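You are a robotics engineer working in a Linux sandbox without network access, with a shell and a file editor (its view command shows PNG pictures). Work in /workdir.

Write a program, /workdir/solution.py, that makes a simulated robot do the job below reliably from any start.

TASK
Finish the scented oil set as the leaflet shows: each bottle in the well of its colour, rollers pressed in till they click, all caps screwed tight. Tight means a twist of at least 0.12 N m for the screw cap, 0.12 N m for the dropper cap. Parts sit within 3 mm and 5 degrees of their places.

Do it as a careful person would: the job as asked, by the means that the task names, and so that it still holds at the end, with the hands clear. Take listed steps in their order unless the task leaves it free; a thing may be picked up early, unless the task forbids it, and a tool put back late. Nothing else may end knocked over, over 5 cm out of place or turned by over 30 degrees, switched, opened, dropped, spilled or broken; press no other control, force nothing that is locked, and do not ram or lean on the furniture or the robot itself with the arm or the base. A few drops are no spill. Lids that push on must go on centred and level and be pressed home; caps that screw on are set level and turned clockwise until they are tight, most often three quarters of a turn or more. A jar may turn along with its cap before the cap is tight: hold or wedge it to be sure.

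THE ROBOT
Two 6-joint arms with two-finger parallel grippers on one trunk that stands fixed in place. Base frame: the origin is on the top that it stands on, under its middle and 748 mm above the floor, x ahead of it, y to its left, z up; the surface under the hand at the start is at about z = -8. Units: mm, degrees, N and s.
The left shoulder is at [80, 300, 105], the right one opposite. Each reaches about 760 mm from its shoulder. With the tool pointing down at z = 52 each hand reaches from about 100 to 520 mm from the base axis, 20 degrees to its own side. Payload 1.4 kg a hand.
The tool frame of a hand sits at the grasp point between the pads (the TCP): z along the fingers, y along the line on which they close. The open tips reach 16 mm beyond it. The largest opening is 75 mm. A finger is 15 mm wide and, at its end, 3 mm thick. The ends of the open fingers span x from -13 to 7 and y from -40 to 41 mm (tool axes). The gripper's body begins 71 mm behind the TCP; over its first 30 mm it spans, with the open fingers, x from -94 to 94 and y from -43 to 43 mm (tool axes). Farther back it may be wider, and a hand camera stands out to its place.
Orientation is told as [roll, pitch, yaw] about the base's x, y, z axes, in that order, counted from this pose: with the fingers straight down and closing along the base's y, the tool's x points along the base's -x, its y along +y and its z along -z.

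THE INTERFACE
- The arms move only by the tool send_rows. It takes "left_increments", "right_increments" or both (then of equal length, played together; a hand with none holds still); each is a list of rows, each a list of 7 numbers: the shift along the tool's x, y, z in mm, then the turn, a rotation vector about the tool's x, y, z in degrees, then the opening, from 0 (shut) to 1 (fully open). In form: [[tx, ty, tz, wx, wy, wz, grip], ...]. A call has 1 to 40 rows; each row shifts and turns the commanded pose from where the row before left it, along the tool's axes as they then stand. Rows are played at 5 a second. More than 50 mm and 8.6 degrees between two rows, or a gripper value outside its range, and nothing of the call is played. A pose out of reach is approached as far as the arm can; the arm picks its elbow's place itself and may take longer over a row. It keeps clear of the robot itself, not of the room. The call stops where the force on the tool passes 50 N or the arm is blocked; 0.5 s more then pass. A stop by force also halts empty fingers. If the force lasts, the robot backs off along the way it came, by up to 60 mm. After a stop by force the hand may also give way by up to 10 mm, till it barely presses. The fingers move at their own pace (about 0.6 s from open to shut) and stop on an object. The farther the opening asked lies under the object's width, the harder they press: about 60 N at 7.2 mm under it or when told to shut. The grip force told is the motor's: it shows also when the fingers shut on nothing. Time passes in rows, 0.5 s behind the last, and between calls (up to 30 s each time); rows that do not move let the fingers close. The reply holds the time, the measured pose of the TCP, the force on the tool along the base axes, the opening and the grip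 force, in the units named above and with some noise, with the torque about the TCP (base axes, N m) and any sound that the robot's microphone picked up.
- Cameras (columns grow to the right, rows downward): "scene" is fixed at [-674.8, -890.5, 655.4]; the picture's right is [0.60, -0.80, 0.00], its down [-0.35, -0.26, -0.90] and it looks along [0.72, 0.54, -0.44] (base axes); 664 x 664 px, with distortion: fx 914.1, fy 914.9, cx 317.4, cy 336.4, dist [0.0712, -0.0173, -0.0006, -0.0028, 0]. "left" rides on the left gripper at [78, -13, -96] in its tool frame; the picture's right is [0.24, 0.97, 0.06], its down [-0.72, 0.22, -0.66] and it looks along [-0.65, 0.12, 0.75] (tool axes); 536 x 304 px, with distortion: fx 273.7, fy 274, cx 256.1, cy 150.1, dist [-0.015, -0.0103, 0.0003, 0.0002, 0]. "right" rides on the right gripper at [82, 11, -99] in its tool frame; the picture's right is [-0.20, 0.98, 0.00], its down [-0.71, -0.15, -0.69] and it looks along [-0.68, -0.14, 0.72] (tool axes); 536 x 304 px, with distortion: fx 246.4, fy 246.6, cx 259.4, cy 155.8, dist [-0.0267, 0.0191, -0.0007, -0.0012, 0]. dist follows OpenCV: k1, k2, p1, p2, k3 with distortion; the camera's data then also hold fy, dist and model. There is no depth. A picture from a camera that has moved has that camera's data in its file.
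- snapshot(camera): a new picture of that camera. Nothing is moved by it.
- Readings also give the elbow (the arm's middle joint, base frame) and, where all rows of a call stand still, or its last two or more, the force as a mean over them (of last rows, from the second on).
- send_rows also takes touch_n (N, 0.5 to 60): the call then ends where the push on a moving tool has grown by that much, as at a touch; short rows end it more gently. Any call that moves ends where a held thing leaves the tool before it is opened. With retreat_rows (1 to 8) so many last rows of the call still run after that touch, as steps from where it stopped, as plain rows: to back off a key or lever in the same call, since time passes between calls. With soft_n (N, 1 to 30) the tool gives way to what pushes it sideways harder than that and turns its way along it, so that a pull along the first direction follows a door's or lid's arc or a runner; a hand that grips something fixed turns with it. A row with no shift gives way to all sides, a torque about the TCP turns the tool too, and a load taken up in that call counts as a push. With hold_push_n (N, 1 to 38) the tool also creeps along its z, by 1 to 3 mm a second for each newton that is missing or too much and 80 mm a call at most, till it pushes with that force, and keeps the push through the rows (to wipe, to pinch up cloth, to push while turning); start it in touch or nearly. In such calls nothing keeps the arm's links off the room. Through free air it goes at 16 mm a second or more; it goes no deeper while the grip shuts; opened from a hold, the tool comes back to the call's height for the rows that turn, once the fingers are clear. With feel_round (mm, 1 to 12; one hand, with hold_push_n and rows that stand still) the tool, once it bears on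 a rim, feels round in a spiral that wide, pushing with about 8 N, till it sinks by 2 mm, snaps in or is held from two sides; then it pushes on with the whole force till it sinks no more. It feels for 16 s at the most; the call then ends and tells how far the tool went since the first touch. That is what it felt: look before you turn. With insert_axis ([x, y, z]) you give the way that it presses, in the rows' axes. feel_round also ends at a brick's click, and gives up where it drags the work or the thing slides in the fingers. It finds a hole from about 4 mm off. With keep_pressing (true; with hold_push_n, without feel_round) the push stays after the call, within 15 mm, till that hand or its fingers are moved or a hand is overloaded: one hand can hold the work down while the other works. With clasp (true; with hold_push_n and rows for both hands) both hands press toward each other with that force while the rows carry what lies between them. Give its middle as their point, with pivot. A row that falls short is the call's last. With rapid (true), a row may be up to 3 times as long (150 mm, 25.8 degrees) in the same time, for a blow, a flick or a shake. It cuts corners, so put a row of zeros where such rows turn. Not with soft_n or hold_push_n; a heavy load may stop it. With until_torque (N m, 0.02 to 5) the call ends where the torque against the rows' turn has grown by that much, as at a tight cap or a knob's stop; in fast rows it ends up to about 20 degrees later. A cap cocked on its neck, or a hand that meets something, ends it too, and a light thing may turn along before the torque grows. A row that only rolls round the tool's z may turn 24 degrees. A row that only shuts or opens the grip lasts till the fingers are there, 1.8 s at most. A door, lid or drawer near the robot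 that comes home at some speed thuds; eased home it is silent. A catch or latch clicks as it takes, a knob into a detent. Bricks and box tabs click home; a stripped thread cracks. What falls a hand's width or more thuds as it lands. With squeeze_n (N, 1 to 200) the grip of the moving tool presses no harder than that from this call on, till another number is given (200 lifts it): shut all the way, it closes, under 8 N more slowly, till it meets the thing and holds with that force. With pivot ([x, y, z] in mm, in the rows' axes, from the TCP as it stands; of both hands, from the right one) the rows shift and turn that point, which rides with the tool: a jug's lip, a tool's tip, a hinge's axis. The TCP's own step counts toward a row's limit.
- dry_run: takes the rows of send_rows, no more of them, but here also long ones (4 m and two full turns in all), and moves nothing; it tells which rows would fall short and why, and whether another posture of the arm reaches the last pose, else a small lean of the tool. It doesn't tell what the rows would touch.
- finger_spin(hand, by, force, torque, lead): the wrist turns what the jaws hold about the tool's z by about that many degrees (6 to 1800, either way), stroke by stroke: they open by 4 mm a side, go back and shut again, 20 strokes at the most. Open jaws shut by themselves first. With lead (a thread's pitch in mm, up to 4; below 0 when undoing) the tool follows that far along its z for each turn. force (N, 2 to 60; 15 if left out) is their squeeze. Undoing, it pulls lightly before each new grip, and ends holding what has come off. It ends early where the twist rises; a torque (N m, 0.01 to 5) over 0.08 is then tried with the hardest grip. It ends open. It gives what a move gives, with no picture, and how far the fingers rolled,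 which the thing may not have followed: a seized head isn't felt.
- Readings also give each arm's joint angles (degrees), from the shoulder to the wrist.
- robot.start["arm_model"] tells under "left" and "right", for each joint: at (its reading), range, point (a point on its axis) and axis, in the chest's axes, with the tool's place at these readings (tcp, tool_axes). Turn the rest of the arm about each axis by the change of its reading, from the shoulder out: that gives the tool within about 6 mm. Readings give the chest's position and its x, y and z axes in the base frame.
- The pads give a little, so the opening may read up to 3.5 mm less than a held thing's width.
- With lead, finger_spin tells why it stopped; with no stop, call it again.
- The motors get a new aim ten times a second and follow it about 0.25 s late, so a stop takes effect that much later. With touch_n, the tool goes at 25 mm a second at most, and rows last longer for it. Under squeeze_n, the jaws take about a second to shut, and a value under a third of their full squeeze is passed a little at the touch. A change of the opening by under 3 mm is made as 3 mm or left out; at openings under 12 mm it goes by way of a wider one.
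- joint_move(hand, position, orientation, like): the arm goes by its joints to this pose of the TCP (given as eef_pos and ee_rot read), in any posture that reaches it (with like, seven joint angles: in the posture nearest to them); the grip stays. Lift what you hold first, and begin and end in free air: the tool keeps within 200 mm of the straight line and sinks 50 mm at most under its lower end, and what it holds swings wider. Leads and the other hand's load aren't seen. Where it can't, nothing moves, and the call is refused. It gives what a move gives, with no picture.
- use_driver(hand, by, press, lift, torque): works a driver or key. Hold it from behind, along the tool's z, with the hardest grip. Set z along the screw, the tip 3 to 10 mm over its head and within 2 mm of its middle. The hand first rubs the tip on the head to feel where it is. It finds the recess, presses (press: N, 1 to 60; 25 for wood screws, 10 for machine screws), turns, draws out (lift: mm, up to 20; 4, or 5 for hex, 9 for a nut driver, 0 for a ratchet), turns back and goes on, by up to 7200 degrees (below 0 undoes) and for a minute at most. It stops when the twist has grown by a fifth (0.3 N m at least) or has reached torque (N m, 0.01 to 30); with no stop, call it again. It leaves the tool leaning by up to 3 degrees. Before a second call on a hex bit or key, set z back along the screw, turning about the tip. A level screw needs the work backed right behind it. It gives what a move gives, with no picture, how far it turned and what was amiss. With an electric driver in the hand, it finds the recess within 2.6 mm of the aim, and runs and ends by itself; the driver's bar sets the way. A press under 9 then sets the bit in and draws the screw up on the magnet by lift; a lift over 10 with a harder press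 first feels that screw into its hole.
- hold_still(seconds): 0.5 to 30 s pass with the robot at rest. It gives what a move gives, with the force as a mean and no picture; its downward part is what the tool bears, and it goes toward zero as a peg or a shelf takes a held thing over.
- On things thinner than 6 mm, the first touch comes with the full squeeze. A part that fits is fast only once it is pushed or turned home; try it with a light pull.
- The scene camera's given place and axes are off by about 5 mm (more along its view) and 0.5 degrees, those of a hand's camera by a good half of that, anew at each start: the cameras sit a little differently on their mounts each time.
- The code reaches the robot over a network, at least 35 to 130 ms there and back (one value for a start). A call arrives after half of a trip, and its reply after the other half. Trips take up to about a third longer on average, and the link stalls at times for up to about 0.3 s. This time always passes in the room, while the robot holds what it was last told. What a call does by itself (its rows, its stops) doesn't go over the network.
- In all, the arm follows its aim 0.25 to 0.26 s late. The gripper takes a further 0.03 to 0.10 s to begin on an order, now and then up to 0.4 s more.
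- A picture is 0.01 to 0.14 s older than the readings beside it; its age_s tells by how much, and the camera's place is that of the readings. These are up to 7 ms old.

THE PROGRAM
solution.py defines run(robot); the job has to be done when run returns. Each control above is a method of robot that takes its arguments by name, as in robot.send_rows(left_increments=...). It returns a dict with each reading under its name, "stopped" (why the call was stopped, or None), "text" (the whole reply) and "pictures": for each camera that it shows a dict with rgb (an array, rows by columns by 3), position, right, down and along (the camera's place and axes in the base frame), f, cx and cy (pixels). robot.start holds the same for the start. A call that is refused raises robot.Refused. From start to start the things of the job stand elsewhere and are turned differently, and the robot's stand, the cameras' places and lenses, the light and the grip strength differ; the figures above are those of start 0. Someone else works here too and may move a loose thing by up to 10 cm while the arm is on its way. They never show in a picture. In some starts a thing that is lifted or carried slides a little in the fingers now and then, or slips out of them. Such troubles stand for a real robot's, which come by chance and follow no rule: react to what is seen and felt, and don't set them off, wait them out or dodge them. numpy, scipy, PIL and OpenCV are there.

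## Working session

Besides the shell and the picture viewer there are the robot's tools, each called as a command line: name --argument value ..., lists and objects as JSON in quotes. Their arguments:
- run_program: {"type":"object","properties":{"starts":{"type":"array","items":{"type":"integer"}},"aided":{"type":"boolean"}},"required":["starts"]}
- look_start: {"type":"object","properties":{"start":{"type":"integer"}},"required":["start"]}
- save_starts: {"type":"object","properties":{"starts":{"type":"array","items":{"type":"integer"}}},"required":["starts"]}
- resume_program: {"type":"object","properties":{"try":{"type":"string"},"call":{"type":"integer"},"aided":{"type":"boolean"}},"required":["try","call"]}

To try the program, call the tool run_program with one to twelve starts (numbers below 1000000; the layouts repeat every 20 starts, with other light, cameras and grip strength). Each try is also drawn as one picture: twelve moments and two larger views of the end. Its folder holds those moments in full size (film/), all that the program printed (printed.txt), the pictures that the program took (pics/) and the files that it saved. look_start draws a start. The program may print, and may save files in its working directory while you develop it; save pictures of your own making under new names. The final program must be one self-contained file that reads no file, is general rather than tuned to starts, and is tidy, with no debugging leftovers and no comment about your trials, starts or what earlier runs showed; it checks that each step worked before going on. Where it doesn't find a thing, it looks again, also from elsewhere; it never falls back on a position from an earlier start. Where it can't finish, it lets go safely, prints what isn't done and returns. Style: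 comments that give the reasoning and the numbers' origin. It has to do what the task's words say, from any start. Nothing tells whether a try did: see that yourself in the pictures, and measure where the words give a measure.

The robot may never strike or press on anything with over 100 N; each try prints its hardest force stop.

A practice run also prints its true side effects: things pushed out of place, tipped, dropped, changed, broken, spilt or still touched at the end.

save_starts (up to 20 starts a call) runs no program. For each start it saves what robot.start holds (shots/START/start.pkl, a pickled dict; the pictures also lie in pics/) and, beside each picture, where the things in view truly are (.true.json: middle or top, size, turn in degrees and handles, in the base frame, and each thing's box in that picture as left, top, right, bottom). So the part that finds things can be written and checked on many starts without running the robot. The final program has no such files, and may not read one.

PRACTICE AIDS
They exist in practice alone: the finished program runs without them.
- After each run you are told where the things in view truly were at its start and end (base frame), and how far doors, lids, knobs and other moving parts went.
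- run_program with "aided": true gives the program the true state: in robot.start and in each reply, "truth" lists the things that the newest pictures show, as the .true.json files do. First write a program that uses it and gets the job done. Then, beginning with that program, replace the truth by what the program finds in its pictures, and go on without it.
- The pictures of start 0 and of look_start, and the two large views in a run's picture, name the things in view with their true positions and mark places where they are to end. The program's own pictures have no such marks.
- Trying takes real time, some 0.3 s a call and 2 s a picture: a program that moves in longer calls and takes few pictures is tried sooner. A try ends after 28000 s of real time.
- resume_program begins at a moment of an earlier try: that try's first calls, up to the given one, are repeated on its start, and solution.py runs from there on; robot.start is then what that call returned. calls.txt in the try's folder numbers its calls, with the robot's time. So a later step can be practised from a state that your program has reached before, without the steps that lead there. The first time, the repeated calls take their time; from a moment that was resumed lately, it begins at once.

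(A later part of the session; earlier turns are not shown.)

```bash
cd /workdir; cat src/a_head.py src/b_arm.py
```

```text
"""Finish the scented oil set: bottles into their wells, rollers in, caps and dropper on."""
import collections
import functools
import itertools

import cv2
import numpy as np
from scipy import ndimage
from scipy.spatial import ConvexHull
from scipy.spatial.transform import Rotation

# ----------------------------------------------------------------------------------------
# Geometry. Units are mm, degrees and N. Poses are 4 x 4 matrices, single or stacked.
# ----------------------------------------------------------------------------------------
X, Y, Z = np.eye(3)
RAD = np.pi / 180
inv = np.linalg.inv


def norm(v):
    return np.linalg.norm(v, axis=-1)


def unit(v):
    return v / np.maximum(norm(v), 1e-9)[..., None]


def shift(x=0.0, y=0.0, z=0.0):
    step = np.stack(np.broadcast_arrays(x, y, z), -1)
    pose = np.tile(np.eye(4), step.shape[:-1] + (1, 1))
    pose[..., :3, 3] = step
    return pose


def turn(axis, angle):
    """A turn about the axis "x", "y" or "z"."""
    i, j = {"x": (1, 2), "y": (2, 0), "z": (0, 1)}[axis]
    angle = np.asarray(angle, float) * RAD
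    pose = np.tile(np.eye(4), angle.shape + (1, 1))
    pose[..., i, i] = pose[..., j, j] = np.cos(angle)
    pose[..., j, i] = np.sin(angle)
    pose[..., i, j] = -np.sin(angle)
    return pose


def nudge(six):
    """The pose given by a shift and a rotation vector."""
    six = np.asarray(six, float)
    pose = shift(six[..., 0], six[..., 1], six[..., 2])
    pose[..., :3, :3] = Rotation.from_rotvec(six[..., 3:] * RAD).as_matrix()
    return pose


def as_six(pose):
    rotation = Rotation.from_matrix(pose[..., :3, :3]).as_rotvec() / RAD
    return np.concatenate([pose[..., :3, 3], rotation], -1)


def apply(pose, points):
    """One point (3) or many (n x 3), carried by each of the poses."""
    points = np.asarray(points, float)
    if points.ndim == 1:
        return pose[..., :3, :3] @ points + pose[..., :3, 3]
    return points @ np.swapaxes(pose[..., :3, :3], -1, -2) + pose[..., None, :3, 3]


def heading(v):
    return np.arctan2(v[..., 1], v[..., 0]) / RAD


def angle_between(a, b):
    return np.arccos(np.clip(np.sum(unit(a) * unit(b), -1), -1, 1)) / RAD


def grid(*axes):
    """All combinations of the axes' values, as one flat array for each axis."""
    return [a.ravel() for a in np.meshgrid(*axes, indexing="ij")]


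class Setback(Exception):
    """A step didn't work out. It can be tried again after a new look."""


# ----------------------------------------------------------------------------------------
# The arms. Link lengths are those of robot.start["arm_model"]; both arms are described
# with the right arm's signs for the six joints that move.
# ----------------------------------------------------------------------------------------
SIDE = {"left": 1, "right": -1}
UPPER_ARM, FOREARM, WRIST_DROP, WRIST_TO_TCP = 264.0, (245.0, 60.0), 74.0, (-44.0, 0.0, -166.3)
JOINT_LOW = np.array([-148, -60, 20, -88, 8, -118.0])  # less the folded and stretched ends
JOINT_HIGH = np.array([148, 118, 165, 88, 172, 118.0])
DOWN = turn("y", 180)  # the tool's axes at roll = pitch = yaw = 0
STIFFNESS = np.array([80, 80, 80, 10, 10, 10]) * RAD  # N m a degree, measured by pressing
FRICTION = np.array([0.28, 0.55, 0.5, 0.42, 0.38, 0.42])  # degrees that a joint trails its aim


def shoulder(hand):
    return np.array([60.0, 300.0 * SIDE[hand], 105.0])


def links(hand, q):
    """The frames of turret, upper arm, forearm, wrist, hand and tool."""
    q = np.moveaxis(np.asarray(q, float), -1, 0)
    steps = [shift(*shoulder(hand)) @ turn("z", q[0]),
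             shift(20) @ turn("y", q[1]),
             shift(z=UPPER_ARM) @ turn("y", q[2] - 90),
             shift(FOREARM[0], 0, FOREARM[1]) @ turn("y", q[3] - 90),
             shift(z=-WRIST_DROP) @ turn("x", 90 - q[4]),
             turn("z", -q[5]) @ shift(*WRIST_TO_TCP) @ DOWN]
    return list(itertools.accumulate(steps, np.matmul))


def joints_for(hand, tool):
    """The joint angles that give a tool pose, elbow up; NaN where it is too far."""
    axes = tool[..., :3, :3] @ DOWN[:3, :3]
    wrist = tool[..., :3, 3] - axes @ WRIST_TO_TCP - shoulder(hand)
    swing = heading(wrist)
    axes = turn("z", -swing)[..., :3, :3] @ axes
    pitch = np.arctan2(axes[..., 0, 2], axes[..., 2, 2])
    lean = np.arcsin(np.clip(axes[..., 1, 2], -1, 1))
    roll = np.arctan2(-axes[..., 1, 0], axes[..., 1, 1])
    out = norm(wrist[..., :2]) - 20 + WRIST_DROP * np.sin(pitch)
    up = wrist[..., 2] + WRIST_DROP * np.cos(pitch)
    forearm = np.hypot(*FOREARM)
    cosine = (out ** 2 + up ** 2 - UPPER_ARM ** 2 - forearm ** 2) / (2 * UPPER_ARM * forearm)
    bend = np.arccos(np.where(np.abs(cosine) < 1, cosine, np.nan))
    lift = np.arctan2(out, up) - np.arctan2(forearm * np.sin(bend), UPPER_ARM + forearm * cosine)
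    elbow = bend + np.arctan2(FOREARM[1], FOREARM[0])
    angles = [swing * RAD, lift, elbow, pitch - lift - elbow + np.pi, lean + np.pi / 2, roll]
    return np.stack(angles, -1) / RAD


def joint_room(q):
    """Degrees left to the nearest joint limit."""
    return np.nan_to_num(np.minimum(q - JOINT_LOW, JOINT_HIGH - q).min(-1), nan=-99.0)


def joint_axes(frames):
    """A point on each joint's axis, and the axis."""
    along = (Z, Y, Y, Y, -X, Z)
    axes = np.stack([f[..., :3, :3] @ a for f, a in zip(frames, along)], -2)
    return np.stack([f[..., :3, 3] for f in frames[:5] + frames[4:5]], -2), axes


def levers(hand, q, point):
    """How a point on the tool moves, in mm for each radian of each joint (6 x 3)."""
    frames = links(hand, q)
    origins, axes = joint_axes(frames)
    return np.cross(axes, apply(frames[-1], point) - origins)


def weight_torques(hand, q):
    """Roughly what the arm's weight puts on each joint, in N m. Only the pattern counts:
    how far a joint yields to it is estimated from the pictures."""
    frames = links(hand, q)
    origins, axes = joint_axes(frames)
    torques = np.zeros(np.shape(q))
    masses = [(1.47, (0, 0, 132)), (0.98, (122, 0, 54)), (0.47, (55, 0, -60)),
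              (0.4, (0, 0, -37)), (0.7, (-44, 0, -86))]
    for link, (kg, centre) in enumerate(masses, 1):
        arm = (apply(frames[link], centre)[..., None, :] - origins) / 1000
        torques[..., :link + 1] += np.sum(axes * np.cross(arm, -9.81 * kg * Z), -1)[..., :link + 1]
    return torques


def read_tool(reply, hand):
    tool = shift(*reply[f"{hand}_eef_pos"])
    tool[:3, :3] = Rotation.from_euler("xyz", reply[f"{hand}_ee_rot"], degrees=True).as_matrix()
    return tool @ DOWN


Posture = collections.namedtuple("Posture", "q way width")


class Arm:
    """Drives one arm by its joint angles, as the motors read them.

    Each joint sticks until its aim is some tenths of a degree away, which makes several
    millimetres at the fingers. So the aim is kept ahead of each joint, in the direction
    in which that joint is to go, by a lead that is learnt from the readings.
    """

    def __init__(self, robot, hand):
        self.robot, self.hand = robot, hand
        self.take_reading(robot.start)
        self.aim = self.q.copy()
        self.opening = self.width
        self.way = np.zeros(6)  # +1 or -1: how each joint moved last
        self.droop = np.zeros(6)  # the lead that a load needs, besides friction
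        self.moves = 0
        self.sounds = []

    def take_reading(self, reply):
        self.reply = reply
        self.q = joints_for(self.hand, read_tool(reply, self.hand))
        self.width = reply[f"{self.hand}_grip_width"]
        self.squeeze = reply[f"{self.hand}_grasp_force"]
        self.force = np.array(reply[f"{self.hand}_force"])
        self.moment = np.array(reply[f"{self.hand}_moment"])

    def note(self, reply):
        before = self.q
        self.take_reading(reply)
        self.way = np.where(np.abs(self.q - before) > 0.12, np.sign(self.q - before), self.way)
        self.moves += 1
        self.sounds += [line for line in reply["text"].splitlines() if "sound" in line]

    def jump(self, q):
        """Set the aim outright. Rows only add to it, so this is how it becomes known."""
        tool = links(self.hand, q)[-1] @ DOWN
        angles = Rotation.from_matrix(tool[:3, :3]).as_euler("xyz", degrees=True)
        self.note(self.robot.joint_move(
            hand=self.hand, position=tool[:3, 3].tolist(), orientation=angles.tolist(),
            like=self.reply[f"{self.hand}_joint angles"]))
        self.aim = np.array(q, float)

    def send(self, aims, **options):
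        """Play aims for the joints as rows, cut up to stay under 50 mm and 8.6 degrees."""
        path = [self.aim]
        for aim in np.clip(aims, JOINT_LOW - [0, 20, 4, 0, 4, 0], JOINT_HIGH):
            begin = path[-1]
            tools = links(self.hand, np.linspace(begin, aim, 9))[-1]
            steps = as_six(inv(tools[:-1]) @ tools[1:])
            count = int(8 * max(norm(steps[:, :3]).max() / 42, norm(steps[:, 3:]).max() / 7.8)) + 1
            path += list(np.linspace(begin, aim, count + 1)[1:])
        tools = links(self.hand, np.array(path))[-1]
        rows = [[*step, min(self.opening / 75, 1.0)]
                for step in as_six(inv(tools[:-1]) @ tools[1:]).tolist()]
        for first in range(0, len(rows), 40):
            chunk = rows[first:first + 40]
            self.note(self.robot.send_rows(**{f"{self.hand}_increments": chunk}, **options))
            self.aim = path[first + len(chunk)]
            if self.reply["stopped"]:
                reason = self.reply["stopped"]
                self.aim = self.q.copy()
                raise Setback(f"the {self.hand} arm was stopped: {reason}")

    def follow(self, path, push=0.0, learn=False, **options):
        """Go through a list of joint angles. The aim of a joint that is to stay goes to the
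        middle of its dead band. `push` is a further lead, to press on something."""
        start, last, way, aims = self.q, self.q, np.zeros(6), []
        for q in path:
            going = np.abs(q - last) > 0.015
            way = np.where(going, np.sign(q - last), way)
            last = np.where(going, q, last)
            aims.append(q + self.droop + way * FRICTION + push)
        self.send(aims, **options)
        if learn:
            short = np.clip(path[-1] - self.q, -0.5, 0.5)
            stuck = (way != 0) & ((self.q - start) * way < 0.04)
            self.droop = np.clip(self.droop + 0.35 * short + 0.07 * way * stuck, -1.2, 1.2)

    def grip(self, opening, **options):
        self.opening = float(opening)
        self.send([self.aim], **options)
```

```bash
cd /workdir; cat src/c_shapes.py
```

```text
# ----------------------------------------------------------------------------------------
# Shapes, measured in close pictures. The set comes in sizes some percent apart, all parts
# alike: these are the dimensions at scale 1, and the scale is estimated at each start.
# ----------------------------------------------------------------------------------------
class Solid:
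    """A convex body, given by its corners."""

    def __init__(self, corners):
        self.corners = np.asarray(corners, float)
        self.planes = np.unique(ConvexHull(self.corners).equations.round(5), axis=0)
        self.centre = (self.corners.min(0) + self.corners.max(0)) / 2
        self.radius = norm(self.corners - self.centre).max()

    def gap(self, points):
        """Distance from the body; it errs on the short side near edges."""
        return (points @ self.planes[:, :3].T + self.planes[:, 3]).max(-1)

    def hides(self, eye, points, margin):
        """Whether the body, grown by the margin, lies between the eye and each point."""
        height = points @ self.planes[:, :3].T + self.planes[:, 3] - margin
        climb = (eye - points) @ self.planes[:, :3].T + 1e-9
        crossing = -height / climb
        enters = np.where(climb < 0, crossing, 0).max(-1)
        leaves = np.where(climb > 0, crossing, 1).min(-1)
        return enters < leaves


def box(xs, ys, zs):
    return Solid(list(itertools.product(xs, ys, zs)))


def circle(radius, z, count=16, x=0.0, y=0.0):
    a = np.linspace(0, 2 * np.pi, count + 1)
    return np.stack([x + radius * np.cos(a), y + radius * np.sin(a), np.full_like(a, z)], 1)


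def rectangle(half_x, half_y, z, x=0.0, y=0.0):
    signs = np.array([[1, 1, 0], [-1, 1, 0], [-1, -1, 0], [1, -1, 0], [1, 1, 0]])
    return signs * [half_x, half_y, 0] + [x, y, z]


def turned(*profile):
    """A round body from (radius, z) pairs."""
    return Solid(np.vstack([circle(radius, z) for radius, z in profile]))


class Shape:
    """What a thing fills (solids) and how it looks (edges, and spots of known colour)."""

    def __init__(self, *solids, step=1.5):
        self.solids, self.step = list(solids), step
        self.creases = np.zeros((0, 6))  # point and direction
        self.flanks = np.zeros((0, 4))  # radius, z and their slopes along a round body
        self.spots = {}

    def line(self, corners):
        corners = np.asarray(corners, float)
        for a, b in zip(corners, corners[1:]):
            self.creases = np.vstack([self.creases, self.samples(a, b)])

    def rim(self, radius, z, x=0.0, y=0.0):
        points = circle(radius, z, int(6.28 * radius / self.step) + 4, x, y)[1:]
        along = np.cross(Z, points - [x, y, z]) / radius
        self.creases = np.vstack([self.creases, np.hstack([points, along])])

    def lathe(self, *profile):
        self.solids.append(turned(*profile))
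        for a, b in zip(np.array(profile, float), np.array(profile[1:], float)):
            self.flanks = np.vstack([self.flanks, self.samples(a, b)])

    def samples(self, a, b):
        count = int(norm(b - a) / self.step + 0.777)
        share = (np.arange(count)[:, None] + 0.5) / max(count, 1)
        return np.hstack([a + share * (b - a), np.tile(unit(b - a), (count, 1))])

    def edges(self, eye):
        """Points and directions of the creases and of the outline as seen from the eye (or
        from each of several), and which of them exist."""
        radius, z, widening, rise = np.tile(self.flanks, (2, 1)).T
        eye = eye[..., None, :]
        cosine = (radius + (eye[..., 2] - z) * widening / rise) / (norm(eye[..., :2]) + 1e-6)
        around = np.arccos(np.clip(cosine, -1, 1)) * np.repeat([1, -1], len(self.flanks))
        c, s = np.cos(heading(eye) * RAD + around), np.sin(heading(eye) * RAD + around)
        outline = np.broadcast_arrays(radius * c, radius * s, z, widening * c, widening * s, rise)
        creases = np.broadcast_to(self.creases, eye.shape[:-2] + self.creases.shape)
        return (np.concatenate([creases, np.stack(outline, -1)], -2),
                np.concatenate([np.ones(creases.shape[:-1], bool), np.abs(cosine) < 0.95], -1))

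    def hides(self, eye, points, margin):
        return np.any([solid.hides(eye, points, margin) for solid in self.solids], 0)

    def bounds(self):
        return Solid(np.vstack([solid.corners for solid in self.solids]))


D = dict(rh=24, rx=36, ry=125, wx=8, wp=60, ws=12.8, wb=16.8, lx=-24, lhx=9, lhy=25,
         hx=18, hy0=92, hy1=-56, hy2=-92, hh=20, ht=56, ho=71, hp=48, hr=5, hto=-74, htr=4, htx=18,
         b_half=12, b_sh=54, b_nz=58, b_top=68, b_lh=10, b_l0=10, b_l1=51,
         m_half=16, m_sh=57, m_nz=62, m_top=72, m_lh=14, m_l0=10, m_l1=54, nr=7, bore=4.9, nrim=6.6, bev=0.4,
         p_r=4.6, p_l=8.5, h_r=7.5, h_l=9, ball=4.5, balltop=12.7, c_r=11.5, c_l=30, c_in=8,
         d_r=12.5, d_l=19, d_in=9, d_top=45, d_b=6.5, d_n=5.3, d_tip=-51, d_pr=3,
         fx=7.3, fz=15, fx0=-2.4, ft0=1.7, ft1=6.5, fz1=-12.6, ft2=20.6, fsx=-49.5, fsy=1.1, fy0=-1)
COLOURS = ("lavender", "rose", "mint", "marigold")


def rack_shape(D):
    shape = Shape(box((-D["rx"], D["rx"]), (-D["ry"], D["ry"]), (0, D["rh"])),
                  box((-12, 12), (-146, 146), (0, 3)), step=5)
    outline = rectangle(D["rx"], D["ry"], D["rh"])
    shape.line(outline)
    for corner in outline[:4]:
        shape.line([corner, corner * [1, 1, 0]])
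    for k, half in zip((1.5, 0.5, -0.5, -1.5), (D["ws"],) * 3 + (D["wb"],)):
        shape.line(rectangle(half, half, D["rh"], D["wx"], k * D["wp"]))
        shape.line(rectangle(D["lhx"], D["lhy"], D["rh"], D["lx"], k * D["wp"]))
    return shape


def holder_shape(D):
    shape = Shape(box((-D["hx"], D["hx"]), (D["hy2"], D["hy0"]), (0, D["hh"])),
                  box((-D["htx"], D["htx"]), (D["hy2"], D["hy1"]), (0, D["ht"])), step=4)
    for x in (-1, 1):
        shape.line([(x * D["hx"], D["hy0"], 0), (x * D["hx"], D["hy0"], D["hh"]), (x * D["hx"], D["hy1"], D["hh"])])
        shape.line([(x * D["htx"], D["hy1"], D["hh"]), (x * D["htx"], D["hy1"], D["ht"]),
                    (x * D["htx"], D["hy2"], D["ht"]), (x * D["htx"], D["hy2"], 0)])
    for y, z in ((D["hy0"], D["hh"]), (D["hy1"], D["ht"]), (D["hy2"], D["ht"])):
        shape.line([(-D["hx"], y, z), (D["hx"], y, z)])
    for k in range(3):
        shape.rim(D["hr"], D["hh"], y=D["ho"] - k * D["hp"])
    shape.rim(D["htr"], D["ht"], y=D["hto"])
    return shape


def bottle_shape(D, colour):
    k = "m_" if colour == "marigold" else "b_"
    half, shoulders, neck, top, label, low, high = (D[k + n] for n in ("half", "sh", "nz", "top", "lh", "l0", "l1"))
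    shape = Shape(Solid(np.vstack([rectangle(half, half, 0), rectangle(half, half, shoulders),
                                   circle(D["nr"], neck)])), step=2.5)
    shape.lathe((D["nr"], neck), (D["nr"], top))
    shape.rim(D["nrim"], top)
    corner = half - D["bev"]
    faces = turn("z", [0, 90, 180, 270])
    for face in faces:
        shape.line(apply(face, [(corner, corner, 3), (corner, corner, shoulders), (corner, -corner, shoulders)]))
        shape.line(apply(face, [(half, label, low), (half, label, high), (half, -label, high),
                                (half, -label, low), (half, label, low)]))
    shape.spots[colour] = apply(faces, np.stack(grid([half], [2.5 - label, label - 2.5], [16, 28, 34, 39]), 1)).reshape(-1, 3)
    shape.spots["dark"] = np.vstack([circle(half - 2.5, neck - 1, 8), circle(D["nr"], top - 4, 8)])
    return shape


def roller_shape(D):
    shape = Shape(step=1.2)
    shape.lathe((D["p_r"], -D["p_l"]), (D["p_r"], 0))
    shape.lathe((D["h_r"], 0), (D["h_r"], D["h_l"]))
    shape.lathe(*[(D["ball"] * np.cos(a), D["balltop"] - D["ball"] * (1 - np.sin(a))) for a in (0.3, 0.6, 0.9, 1.2, 1.5)])
    for radius, z in ((D["p_r"] - 0.3, -D["p_l"]), (D["h_r"], 0), (D["h_r"] - 0.2, D["h_l"])):
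        shape.rim(radius, z)
    shape.spots["white"] = np.vstack([circle(D["h_r"], 2.5, 10), circle(D["h_r"], 6.5, 10), circle(D["p_r"], -5, 10)])
    return shape


def cap_shape(D):
    shape = Shape()
    shape.lathe((D["c_r"], 0), (D["c_r"], D["c_l"]))
    for radius, z in ((D["c_r"], 0), (D["c_in"], 0), (D["c_r"] - 0.3, D["c_l"])):
        shape.rim(radius, z)
    shape.spots["warm"] = np.vstack([circle(D["c_r"], z, 10) for z in (4, 15, 26)] + [circle(5, D["c_l"], 8)])
    shape.spots["dark"] = circle(4, 0, 8)
    return shape


def dropper_shape(D):
    shape = Shape(step=2)
    shape.lathe((D["d_r"], 0), (D["d_r"], D["d_l"]))
    shape.lathe((D["d_n"], D["d_l"]), *[(D["d_b"] * np.cos(a), D["d_top"] - D["d_b"] * (1 - np.sin(a))) for a in (0, 0.5, 1, 1.5)])
    shape.lathe((1.5, D["d_tip"]), (D["d_pr"], D["d_tip"] + 9), (D["d_pr"], 0))
    for radius, z in ((D["d_r"], 0), (D["d_r"] - 0.3, D["d_l"])):
        shape.rim(radius, z)
    shape.spots["black"] = np.vstack([circle(D["d_r"], z, 10) for z in (4, 15)] + [circle(D["d_b"], z, 8) for z in (30, 38)])
    return shape


def finger_shape(D, side):
    """A finger in the tool's axes, with its pad at y = 0."""
    mirror = [1, side, 1]
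    back = np.array([(D["fx"], D["ft0"], D["fz"]), (D["fx"], D["ft1"], D["fz1"]), (D["fx"], D["ft2"], -47)])
    slope = np.array([(D["fx0"], D["fy0"], D["fz"]), (D["fsx"], D["fsy"], -38)])
    knee = slope[0] + (slope[1] - slope[0]) * (D["fz"] - D["fz1"]) / (D["fz"] + 38)
    waist = [back[1], (D["fx"], 0, D["fz1"]), knee, knee + [0, 4, 0]]
    tip = [back[0], (D["fx"], D["fy0"], D["fz"]), slope[0], (D["fx0"], D["ft0"], D["fz"])]
    root = [back[2], (D["fx"], 2, -47), (-52, 2, -47), (-52, 21, -47), slope[1]]
    shape = Shape(Solid(np.array(tip + waist) * mirror), Solid(np.array(waist + root) * mirror),
                  box((-92, D["fx"]), (2 * side, 22 * side), (-62, -46)), step=1.5)
    shape.line(back * mirror)
    shape.line(slope * mirror)
    shape.step = 0.7
    shape.line(np.array([tip[0], tip[3], tip[2]]) * mirror)
    return shape


def all_shapes(D):
    return {"rack": rack_shape(D), "holder": holder_shape(D), "roller": roller_shape(D),
            "cap": cap_shape(D), "dropper": dropper_shape(D),
            "finger+": finger_shape(D, 1), "finger-": finger_shape(D, -1),
            "palm": Shape(box((-92, 16), (-66, 66), (-84, -58)), box((-76, -12), (-32, 32), (-200, -84))),
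            **{colour: bottle_shape(D, colour) for colour in COLOURS}}


SHAPES = all_shapes(D)
```

```bash
cd /workdir; cat src/d_world.py
```

```text
# ----------------------------------------------------------------------------------------
# Pictures, and the estimate of where everything is.
# ----------------------------------------------------------------------------------------
HUES = {"lavender": 268, "rose": 335, "mint": 138, "marigold": 30}


def ramp(value, zero, one):
    return np.clip((value - zero) / (one - zero), 0, 1)


def pixels_at(image, uv):
    flat = uv.reshape(-1, uv.shape[-2], 2).astype(np.float32)
    found = cv2.remap(image, flat, None, cv2.INTER_LINEAR, borderMode=cv2.BORDER_REPLICATE)
    return found.reshape(uv.shape[:-1] + image.shape[2:])


class View:
    """One picture of a hand camera, with the readings of both arms at that moment."""

    def __init__(self, hand, picture, postures):
        self.hand, self.postures, self.rgb = hand, postures, picture["rgb"]
        self.focal = np.array([picture["f"], picture.get("fy", picture["f"])])
        self.centre = np.array([picture["cx"], picture["cy"]])
        self.distortion = picture.get("dist", np.zeros(5))
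        self.size = np.array(self.rgb.shape[1::-1])
        self.pose = None  # the camera's place, set by World
        self.hands = []  # the grippers as they stood, for what they hide

    def image(self):
        """Colours as shares of the table's, which takes out the light and the camera's cast.
        The table is the brighter part of what is smooth and nearly grey."""
        image = cv2.GaussianBlur(self.rgb.astype(np.float32), (0, 0), 0.7)
        small = image[::4, ::4].reshape(-1, 3)
        small = small[small.min(1) > 0.55 * small.max(1)]
        level = small.mean(1)
        return image / np.median(small[level >= 0.7 * np.percentile(level, 90)], 0)

    def slopes(self):
        return [cv2.Sobel(self.image, -1, *order, scale=1 / 8) for order in ((1, 0), (0, 1))]

    def edge_maps(self):
        """For eight directions across an edge, how much each pixel looks like one (0 to 255)."""
        maps = []
        for angle in np.arange(8) * np.pi / 8:
            strength = edge_strength(*self.slopes, np.cos(angle), np.sin(angle))
            crest = strength / (cv2.dilate(strength, np.ones((3, 3))) + 1e-6)
            maps.append(255 * crest ** 2 * strength ** 2 / (strength ** 2 + 0.025 ** 2))
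        return np.array(maps, np.uint8)

    def colours(self):
        """For each colour's name, how well each pixel fits it (0 to 255)."""
        hue, saturation, value = cv2.split(cv2.cvtColor(self.image, cv2.COLOR_RGB2HSV))
        level = self.image.mean(2)

        def near(centre, width):
            return ramp(np.abs((hue - centre + 180) % 360 - 180), width + 15, width)

        grey = ramp(saturation, 0.28, 0.16)
        maps = {"dark": ramp(level, 0.55, 0.35),
                "black": ramp(level, 0.6, 0.45) * ramp(saturation * value, 0.14, 0.07),
                "white": grey * ramp(level, 0.5, 0.7),
                "warm": near(35, 28) * ramp(saturation, 0.2, 0.35) * ramp(value, 0.2, 0.35)}
        for name, centre in HUES.items():
            maps[name] = (near(centre, 30 if name == "mint" else 17)
                          * ramp(saturation, 0.12, 0.27) * ramp(value, 0.25, 0.4))
        return {name: (255 * fit).astype(np.uint8) for name, fit in maps.items()}

    def project(self, points):
        """Pixel places of points, and whether they are inside the picture."""
        local = apply(inv(self.pose), points)
        x, y = np.moveaxis(local[..., :2] / np.maximum(local[..., 2:], 1), -1, 0)
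        k1, k2, p1, p2, k3 = self.distortion
        r2 = np.minimum(x * x + y * y, 3)  # the lens model folds back outside the picture
        bulge = 1 + r2 * (k1 + r2 * (k2 + r2 * k3))
        uv = np.stack([x * bulge + 2 * p1 * x * y + p2 * (r2 + 2 * x * x),
                       y * bulge + 2 * p2 * x * y + p1 * (r2 + 2 * y * y)], -1)
        uv = uv * self.focal + self.centre
        return uv, (local[..., 2] > 20) & (r2 < 3) & np.all((uv > 3) & (uv < self.size - 4), -1)

    def across(self, points, directions):
        """Pixel places of edge points, and unit vectors across the edges."""
        uv = self.project(points)[0]
        along = unit(self.project(points + 0.1 * directions)[0] - uv)
        return uv, along[:, ::-1] * [1, -1]

    def find_edges(self, uv, across, reach):
        """How far across from each place the picture has an edge, and how clear it is."""
        steps = np.arange(-reach - 0.5, reach + 0.6, 0.5)
        places = uv[:, None] + steps[:, None] * across[:, None]
        strength = edge_strength(*(pixels_at(s, places) for s in self.slopes),
                                 across[:, 0, None, None], across[:, 1, None, None])
        before, here, after = strength[:, :-2], strength[:, 1:-1], strength[:, 2:]
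        crest = (here > before) & (here >= after)
        best = (crest * np.sqrt(here) * np.exp(-(steps[1:-1] / reach) ** 2)).argmax(1)
        before, here, after, crest = (a[np.arange(len(uv)), best] for a in (before, here, after, crest))
        fine = 0.25 * (after - before) / np.maximum(2 * here - before - after, 1e-6)
        return steps[best + 1] + crest * fine, crest * ramp(here, 0.012, 0.04)


def edge_strength(slope_x, slope_y, cos, sin):
    """The change of colour across a direction, less that along it."""
    cos, sin = np.float32(cos), np.float32(sin)
    across, along = slope_x * cos + slope_y * sin, slope_y * cos - slope_x * sin
    return np.sqrt(np.maximum((across * across - 2 * along * along) @ np.ones(3, np.float32), 0))


class Thing:
    """Something on the table or, with a carrier, in that hand. Its pose is the anchor,
    nudged by six numbers of the estimate."""

    def __init__(self, kind, slot):
        self.kind, self.slot, self.shape = kind, slot, SHAPES[kind]
        self.anchor = self.carrier = None


# What lies between the motors' readings and the truth: (usual value, spread) of each term.
ARM_ERRORS = {
    "base": ([0, 0, 5, 0, 0, 0], [5, 5, 8, 0.5, 0.5, 0.5]),  # against the table's top, z = 0
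    "zero": (0, 1.5),  # of each joint, degrees
    "gain": (0, 0.003),
    "sag": ([0.1, 0.1, 0.06, 0.45, 1.1, 1.1], [0, 0.05, 0.05, 0.2, 0.4, 0]),  # degrees a N m
    "play": ([0.15, 0.05, 0.02, 0.03, 0.05, 0.07], 0.04),  # a link trails its motor
    "mount": (0, [2.5, 2.5, 2.5, 0.3, 0.3, 0.3]),  # of the camera
    "slack": (0, [0.08, 0.06, 0.06, 0.08, 0.08, 0.1]),  # the rest, new with each posture
}


class World:
    """A Kalman filter over the arms' errors, the set's scale and the poses of all things.

    The hands are some degrees off their readings, and the parts need a fraction of a
    millimetre. So every picture is fitted with the edges of the known shapes, which
    corrects the arm and the things together.
    """

    def __init__(self, start):
        self.x, self.cov = np.zeros(0), np.zeros((0, 0))
        self.scale_slot = self.reserve([1.0], [0.05])
        self.slots = {hand: {name: self.reserve(np.zeros(6) + usual, np.zeros(6) + spread)
                             for name, (usual, spread) in ARM_ERRORS.items()} for hand in SIDE}
        self.mounts, self.postures, self.things = {}, {}, []
        for hand in SIDE:
            picture = start["pictures"][hand]
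            camera = shift(*picture["position"])
            axes = np.stack([picture[name] for name in ("right", "down", "along")], 1)
            camera[:3, :3] = Rotation.from_matrix(axes).as_matrix()
            self.mounts[hand] = inv(read_tool(start, hand)) @ camera

    def reserve(self, values, spreads):
        slot = np.arange(len(values)) + len(self.x)
        self.x = np.append(self.x, values)
        self.cov = np.pad(self.cov, (0, len(values)))
        self.cov[slot, slot] = np.square(spreads)
        return slot

    @property
    def scale(self):
        return self.x[self.scale_slot[0]]

    def add(self, kind):
        self.things.append(Thing(kind, self.reserve(np.zeros(6), np.zeros(6))))
        return self.things[-1]

    def put(self, thing, pose, spread, carrier=None):
        """Start afresh on a thing. Pose and spread are in the table's or the carrier's axes."""
        thing.anchor, thing.carrier = pose, carrier
        self.x[thing.slot] = self.cov[thing.slot] = self.cov[:, thing.slot] = 0
        root = np.kron(np.eye(2), pose[:3, :3].T) * spread
        self.cov[np.ix_(thing.slot, thing.slot)] = root @ root.T

    def known(self):
        return [thing for thing in self.things if thing.anchor is not None]

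    def set_posture(self, hand, posture):
        """Take an arm's new readings. The farther it went, the less of its slack is known."""
        old, self.postures[hand] = self.postures.get(hand, posture), posture
        slot = self.slots[hand]["slack"]
        kept = np.exp(-np.abs(posture.q - old.q).max() / 15) * np.where(posture.way == old.way, 1, 0.8)
        self.x[slot] *= kept
        self.cov[slot] *= kept[:, None]
        self.cov[:, slot] *= kept
        self.cov[slot, slot] += (1 - kept ** 2) * np.square(ARM_ERRORS["slack"][1])

    def joint_errors(self, hand, q, way, x):
        term = {name: x[..., slot] for name, slot in self.slots[hand].items()}
        return (term["zero"] + term["slack"] + term["gain"] * (q - [0, 10, 90, 60, 90, 0])
                + term["sag"] * weight_torques(hand, q) - term["play"] * way)

    def base(self, hand, x):
        foot = shift(*shoulder(hand)[:2])
        return foot @ nudge(x[..., self.slots[hand]["base"]]) @ inv(foot)

    def tool(self, hand, q=None, x=None):
        """Where the tool truly is, at these readings or at the present ones."""
        x, posture = self.x if x is None else x, self.postures[hand]
        q = posture.q if q is None else q
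        return self.base(hand, x) @ links(hand, q + self.joint_errors(hand, q, posture.way, x))[-1]

    def joints(self, hand, tool):
        """The readings at which the tool is truly at this pose."""
        true = joints_for(hand, inv(self.base(hand, self.x)) @ tool)
        q = true - self.x[self.slots[hand]["zero"]]
        return true - self.joint_errors(hand, q, self.postures[hand].way, self.x)

    def mount(self, hand, x=None):
        return self.mounts[hand] @ nudge((self.x if x is None else x)[..., self.slots[hand]["mount"]])

    def camera(self, hand, x=None):
        return self.tool(hand, x=x) @ self.mount(hand, x)

    def own_pose(self, thing, x=None):
        return thing.anchor @ nudge((self.x if x is None else x)[..., thing.slot])

    def pose(self, thing, x=None):
        pose = self.own_pose(thing, x)
        return self.tool(thing.carrier, x=x) @ pose if thing.carrier else pose

    def sized(self, pose, x=None):
        """A pose that also brings a shape to the set's scale."""
        scale = (self.x if x is None else x)[..., self.scale_slot, None]
        return pose * (scale * [1, 1, 1, 0] + [0, 0, 0, 1])

    def gripper(self, hand, x=None):
        """Shapes and poses of two fingers and the rest of the gripper."""
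        tool, half = self.tool(hand, x=x), self.postures[hand].width / 2
        return [(SHAPES["finger+"], tool @ shift(y=half)), (SHAPES["finger-"], tool @ shift(y=-half)),
                (SHAPES["palm"], tool)]

    def bodies(self, without=()):
        return FURNITURE + [(thing.shape, self.sized(self.pose(thing)))
                            for thing in self.known() if thing not in without]

    def enter(self, view):
        """Go to the moment of a picture."""
        for hand, posture in view.postures.items():
            self.set_posture(hand, posture)
        view.pose = self.camera(view.hand)
        view.hands = self.gripper("left") + self.gripper("right")

    def fit(self, view, found, reaches=(3, 3, 2, 1.5)):
        """Correct the estimate by the edges of things. `found` gives for each thing the pose at
        which a search saw it, or None. Returns the share of each one's edges that fit."""
        targets = [(thing.shape, lambda x, thing=thing: self.sized(self.pose(thing, x), x),
                    self.bodies([thing]) + view.hands, pose) for thing, pose in found.items()]
        return self.fit_shapes(view, targets, reaches)

    def fit_fingers(self, view):
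        """The fingers show how the camera sits on the hand."""
        self.enter(view)
        parts, view.hands, targets = self.gripper(view.hand), [], []
        for k in (0, 1):
            (shape, pose), others = parts[k], [parts[1 - k], parts[2]]
            found = match([view], shape, pose[None], others, 12, 0.5, view.pose[:3, :2].T)
            targets.append((shape, lambda x, k=k: self.gripper(view.hand, x)[k][1], others, found.pose))
        return self.fit_shapes(view, targets, (4, 4, 3, 2, 1.5))

    def fit_shapes(self, view, targets, reaches):
        prior, count = self.x.copy(), len(self.x)
        step = 1e-3 * np.sqrt(np.diag(self.cov)) + 1e-9
        trials = prior + np.vstack([np.zeros(count), np.diag(step)])
        to_camera = inv(self.camera(view.hand, trials))
        changes = [to_camera @ place(trials) for _, place, _, _ in targets]
        changes = [(c[1:, :3] - c[0, :3]).reshape(count, 12) / step[:, None] for c in changes]
        for round_, reach in enumerate(reaches):
            normal, pull, shares = np.zeros((count, count)), np.zeros(count), []
            for (shape, place, others, found_at), change in zip(targets, changes):
                slopes, offsets, clear = self.edge_rows(view, shape, place(self.x), others, change,
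                                                        reach, None if round_ else found_at)
                shares.append(np.mean(np.sqrt(clear) * (np.abs(offsets) < 1)) if len(clear) > 8 else np.nan)
                if found_at is None or round_:
                    clear = clear / (1 + (offsets / (0.4 * reach)) ** 2) ** 2
                # Neighbouring edge points share their errors: all of a thing's count as 25 at most.
                weights = clear / 0.4 ** 2 * min(0.5, 25 / (clear.sum() + 1e-6))
                normal += slopes.T @ (weights[:, None] * slopes)
                pull += slopes.T @ (weights * offsets)
            cov = np.linalg.solve(np.eye(count) + self.cov @ normal, self.cov)
            pull += normal @ (self.x - prior)
            self.x = prior + cov @ pull
            view.pose = self.camera(view.hand)
        self.cov = (cov + cov.T) / 2
        self.surprise = (self.x - prior) @ (pull - normal @ (self.x - prior))
        self.enter(view)
        return shares

    def edge_rows(self, view, shape, pose, others, change, reach, found_at):
        """For a shape's visible edge points: how each would move with the estimate, and how
        far off the picture shows it."""
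        edges, shown = visible_edges(view, shape, pose, others)
        own = edges[shown, :3]
        if len(own) < 4:
            return np.zeros((0, len(self.x))), np.zeros(0), np.zeros(0)
        uv, across = view.across(apply(pose, own), edges[shown, 3:] @ pose[:3, :3].T)
        if found_at is None:
            offsets, clear = view.find_edges(uv, across, reach)
        else:
            offsets = np.sum(across * (view.project(apply(found_at, own))[0] - uv), 1)
            clear = np.ones(len(uv))
        local = apply(inv(view.pose) @ pose, own)
        sideways = across * view.focal / local[:, 2:]
        moves = np.hstack([sideways, -np.sum(sideways * local[:, :2], 1)[:, None] / local[:, 2:]])
        lever = np.hstack([own, np.ones((len(own), 1))])
        self.last = (shown, moves, uv, across)  # DEV
        return (moves[:, :, None] * lever[:, None]).reshape(-1, 12) @ change.T, offsets, clear


def hidden(view, points, bodies, margin=1.5):
    """Whether any of the bodies lies between the camera and each point."""
    eye, covered = view.pose[:3, 3], np.zeros(len(points), bool)
    rays = unit(points - eye)
    for shape, pose in bodies:
        centre = apply(pose, shape.bounds.centre) - eye
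        passes = centre @ centre - np.maximum(rays @ centre, 0) ** 2
        near = ~covered & (passes < (1.15 * shape.bounds.radius + margin) ** 2)
        if near.any():
            back = inv(pose)
            covered[near] = shape.hides(apply(back, eye), apply(back, points[near]), margin)
    return covered


def in_sight(view, shape, pose, own, others, wanted=True):
    """Which of a shape's own points the picture shows, at one pose or at each of several."""
    eye, points = apply(inv(pose), view.pose[:3, 3]), apply(pose, own)
    shown = wanted & view.project(points)[1]
    if shown.any():
        shown &= ~shape.hides(eye[..., None, :], own, -0.55)
        shown[shown] = ~hidden(view, points[shown], others)
    return shown


def visible_edges(view, shape, pose, others, every=1):
    eye = apply(inv(pose), view.pose[:3, 3])
    edges, exists = shape.edges(eye)
    edges, exists = edges[..., ::every, :], exists[..., ::every]
    broadside = np.abs(np.sum(unit(edges[..., :3] - eye[..., None, :]) * edges[..., 3:], -1)) < 0.95
    return edges, in_sight(view, shape, pose, edges[..., :3], others, exists & broadside)


Match = collections.namedtuple("Match", "score pose edges colour count")


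def match(views, shape, poses, others, reach, step, axes=(X, Y), every=1):
    """Try each pose, shifted along two axes, against the edges and colours of the pictures."""
    steps = step * np.arange(-round(reach / step), round(reach / step) + 1)
    shifts = np.stack(grid(steps, steps)).astype(np.float32)
    names = ["edges", *shape.spots]
    sums = {name: np.zeros((len(poses), shifts.shape[1])) for name in names}
    counts = {name: np.zeros((len(poses), 1)) for name in names}
    for view, name in itertools.product(views, names):
        if name == "edges":
            edges, shown = visible_edges(view, shape, poses, others + view.hands, every)
            points = apply(poses, edges[..., :3])[shown]
            directions = (edges[..., 3:] @ np.swapaxes(poses[:, :3, :3], 1, 2))[shown]
            uv, across = view.across(points, directions)
            maps, layer = view.edge_maps, np.round(heading(across) / 22.5).astype(int) % 8
        else:
            shown = in_sight(view, shape, poses, shape.spots[name], others + view.hands)
            points = apply(poses, shape.spots[name])[shown]
            uv = view.project(points)[0]
            maps, layer = view.colours[name], np.zeros(len(uv), int)
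        moves = np.stack([view.project(points + axis)[0] - uv for axis in axes], -1)
        u, v = (np.clip(moves[:, k].astype(np.float32) @ shifts + (uv[:, k, None] + 0.5).astype(np.float32),
                        0, view.size[k] - 1).astype(np.int32) for k in (0, 1))
        values = maps.ravel()[(layer[:, None] * view.size[1] + v) * view.size[0] + u]
        owner = np.arange(len(poses))[:, None] == np.nonzero(shown)[0]
        sums[name] += owner.astype(np.float32) @ values / 255
        counts[name] += shown.sum(1, keepdims=True)
    edges = sums["edges"] / (counts["edges"] + 8)  # a few points can fit by chance
    colour = np.ones_like(edges)
    for name in shape.spots:
        colour *= (sums[name] + 2.4) / (counts[name] + 3)  # what is unseen counts as 0.8
    score = edges * np.sqrt(colour)
    best = np.unravel_index(score.argmax(), score.shape)
    pose = shift(*(shifts[:, best[1]] @ np.array(axes))) @ poses[best[0]]
    return Match(score[best], pose, edges[best], colour[best], counts["edges"][best[0], 0])


FURNITURE = []
```

```bash
cd /workdir; cat src/e_find.py; cat dev/dv.py dev/ed.py; cat tmp/t1.py
```

```text
# ----------------------------------------------------------------------------------------
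# Finding things whose place isn't known yet.
# ----------------------------------------------------------------------------------------
CELL = 3.0  # mm, of the map of the table that the arms can reach
MAP = np.stack(np.meshgrid(np.arange(-90, 750, CELL), np.arange(-810, 810, CELL), [0.0],
                           indexing="ij"), -1)[:, :, 0]


def from_above(view, image, height):
    """A picture laid flat on the map, as if all that it shows were at this height."""
    uv, inside = view.project(MAP + height * Z)
    return pixels_at(image, uv).astype(np.float32), inside


def peaks(score, count, apart):
    """The places of the map's best scores."""
    size = 2 * int(apart / CELL) + 1
    rows, columns = np.nonzero((score == cv2.dilate(score, np.ones((size, size)))) & (score > 0))
    order = np.argsort(-score[rows, columns])[:count]
    return [(score[cell], MAP[cell]) for cell in zip(rows[order], columns[order])]


def rigid(pose):
    return pose / np.append(norm(pose[:3, :3].T), 1)


def variants(pose, yaws, sizes=(1.0,)):
    """A pose turned about the vertical through its origin, and resized."""
    here = shift(*pose[:3, 3])
    return np.concatenate([here @ turn("z", yaws) @ inv(here) @ pose @ np.diag([size] * 3 + [1])
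                           for size in sizes])


def find_rack(view):
    """The rack shows as four dark wells in a row, in wood, with its labels toward the robot."""
    level, inside = from_above(view, view.image.mean(2), D["rh"])
    wood = cv2.blur(from_above(view, view.colours["warm"], D["rh"])[0], (19, 19)) / 255
    around = cv2.morphologyEx(level, cv2.MORPH_CLOSE, np.ones((17, 17)))
    wells = cv2.blur(ramp(level / (around + 1e-3), 0.85, 0.6) * inside, (7, 7)) * ramp(wood, 0.2, 0.5)
    guesses = []
    for yaw, size in zip(*grid(np.arange(-60, 61, 3), np.arange(0.88, 1.15, 0.045))):
        pose = turn("z", yaw) @ np.diag([size] * 3 + [1])
        offsets = apply(pose, [(D["wx"], k * D["wp"], 0) for k in (-1.5, -0.5, 0.5, 1.5)])
        score = np.prod([np.roll(wells, -np.round(o[:2] / CELL).astype(int), (0, 1)) for o in offsets], 0)
        cell = np.unravel_index(score.argmax(), score.shape)
        guesses.append((score[cell], shift(*MAP[cell]) @ pose))
    score, pose = max(guesses, key=lambda guess: guess[0])
    if score < 0.02:
        return None
    poses = variants(pose, np.arange(-3, 3.1), np.arange(0.955, 1.05, 0.015))
    return match([view], SHAPES["rack"], poses, FURNITURE, 8, 1.0, every=3)


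import os
os.environ.setdefault('OPENBLAS_NUM_THREADS','1')
import sys;sys.path[:0]=['/workdir/build','/workdir/dev']
import core,pickle,json,time,glob
from core import *
from mont import mont
np.set_printoptions(precision=2,suppress=True,linewidth=200)
class DimWorld(World):
    """World whose state also holds model dimensions."""
    def setup(s,keys,mean,cov):
        s.keys=keys;s.ds=s.reserve(np.array(mean),np.ones(len(keys)));s.cov[np.ix_(s.ds,s.ds)]=cov
        s.alt=alt(tuple(keys));s.d0=np.array([core.D[k] for k in keys],float)
    def edge_rows(s,view,shape,pose,others,change,reach,found_at):
        J,off,clear=super().edge_rows(view,shape,pose,others,change,reach,found_at)
        kind=[k for k,v in SHAPES.items() if v is shape]
        if len(off) and kind:
            shown,moves,_,_=s.last;eye=apply(inv(pose),view.pose[:3,3]);e0=shape.edges(eye)[0];R=(inv(view.pose)@pose)[:3,:3]
            for i,sh in zip(s.ds,s.alt):
                e1=sh[kind[0]].edges(eye)[0]
                if e1.shape==e0.shape: J[:,i]=np.sum(((e1-e0)[shown,:3]/1e-4)@R.T*moves,1)
            off=off-J[:,s.ds]@(s.x[s.ds]-s.d0)
        return J,off,clear
_alt={}
def alt(keys):
    k=(keys,tuple(core.D.values()))
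    if k not in _alt: _alt[k]=[all_shapes({**core.D,n:core.D[n]+1e-4}) for n in keys]
    return _alt[k]
def setD(d):
    core.D.update(d);SHAPES.update(all_shapes(core.D))
def overlay(w,view,bodies=None,s=2,crop=None):
    im=cv2.resize(view.rgb[:,:,::-1],None,fx=s,fy=s,interpolation=cv2.INTER_CUBIC)
    allb=w.bodies()+view.hands
    for b in (bodies or allb):
        e,sh=visible_edges(view,b[0],b[1],[o for o in allb if not(o[0] is b[0] and np.allclose(o[1],b[1]))])
        for u in view.project(apply(b[1],e[sh,:3]))[0]:
            cv2.circle(im,tuple(np.round((u+0.5)*s-0.5).astype(int).tolist()),0,(0,0,255) if s<3 else (0,255,0),1)
    if crop is not None:
        u=(view.project(np.array(crop[0],float))[0]+0.5)*s;im=cv2.getRectSubPix(im,(crop[1],crop[1]),(round(u[0])+.5,round(u[1])+.5))
    return im
def postures(r,cmd=None):
    o={}
    for h in SIDE:
        q=joints_for(h,read_tool(r,h));o[h]=Posture(q,np.zeros(6) if cmd is None else np.sign(joints_for(h,cmd[h])-q),r[h+'_grip_width'])
    return o
def sub(f,a,b,n=1):
    p='/workdir/src/'+f if '/' not in f else f;s=open(p).read()
    assert s.count(a)>=1,('missing',a)
    assert n==0 or s.count(a)==n,('count',s.count(a),a)
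    open(p,'w').write(s.replace(a,b))
def between(f,a,b,new):
    p='/workdir/src/'+f if '/' not in f else f;s=open(p).read();i=s.index(a);j=s.index(b,i+len(a)) if b else len(s)
    open(p,'w').write(s[:i]+new+s[j:])
def setdims(d):
    import re
    p='/workdir/src/c_shapes.py';s=open(p).read()
    for k,v in d.items(): s,n=re.subn(r'(?<![\w"])%s=-?[\d.]+(?=[,)])'%k,'%s=%g'%(k,round(float(v),2)),s,count=1);assert n==1,k
    open(p,'w').write(s)
import sys;sys.path.insert(0,'dev')
from dv import *
keys='rh rx ry wx ws wb lx lhx lhy'.split()
ims=[]
for it in range(2):
  mean=np.array([D[k] for k in keys],float);cov=np.eye(len(keys))*1.0;cov[0,0]=9
  for s in (3,9,10):
    d=pickle.load(open(f'shots/{s}/start.pkl','rb'));L=pickle.load(open(f'runs/004_start{s}/log.pkl','rb'))
    w=DimWorld(d);w.setup(keys,mean,cov)
    V=[(l['tag'],View(l['h'],l['pic'],postures(l['read'],l['cmd']))) for l in L if l['h']!='scene']
    for t,v in V:
        if t=='grip' and v.postures[v.hand].width>5: w.fit_fingers(v)
    F=[];t0=time.time()
    for t,v in V:
        if t=='sweep':
            w.enter(v);m=find_rack(v)
            if m: F.append((m.score,m,v))
    print(s,time.time()-t0,[(round(m.score,2),int(m.count),m.pose[:2,3].round().tolist()) for _,m,v in F])
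    _,m,v=max(F,key=lambda f:f[0]);rack=w.add('rack');w.put(rack,rigid(m.pose),[30,30,0,0,0,5]);w.enter(v);w.fit(v,{rack:m.pose})
    out=[];t0=time.time()
    for t,v in V:
        if t=='grip': continue
        w.enter(v);m=match([v],rack.shape,variants(w.sized(w.pose(rack)),np.arange(-4,4.1,1) if len(out)%40<12 else [0],(.97,1,1.03) if len(out)%40<12 else (1,)),[],30,1.5,every=3)
        if m.score>0.4 and m.count>40: r=w.fit(v,{rack:m.pose});out.append((m.score,r[0],w.surprise))
        else: out.append((m.score,0,0))
    o=np.array(out);print(time.time()-t0,'score',np.percentile(o[:,0],[5,25,50,90]),'share',np.percentile(o[:,1],[5,10,25,50,90]),'surp',np.percentile(o[:,2],[25,50,90,100]),'scale',w.scale,as_six(w.pose(rack)))
    if it:
        for h in SIDE: print(h,*[f'{k} {w.x[i]*(100 if k=="gain" else 1)}' for k,i in w.slots[h].items() if k!='slack'])
        ims+=[overlay(w,V[k][1],s=3,crop=(w.pose(rack)[:3,3],800))[150:650] for k in (25,70)]
    mean=w.x[w.ds];cov=w.cov[np.ix_(w.ds,w.ds)]
  print({k:round(float(m),2) for k,m in zip(keys,mean)},np.sqrt(np.diag(cov)));setD(dict(zip(keys,mean)))
mont(ims[:4],'tmp/m.png',2)
```

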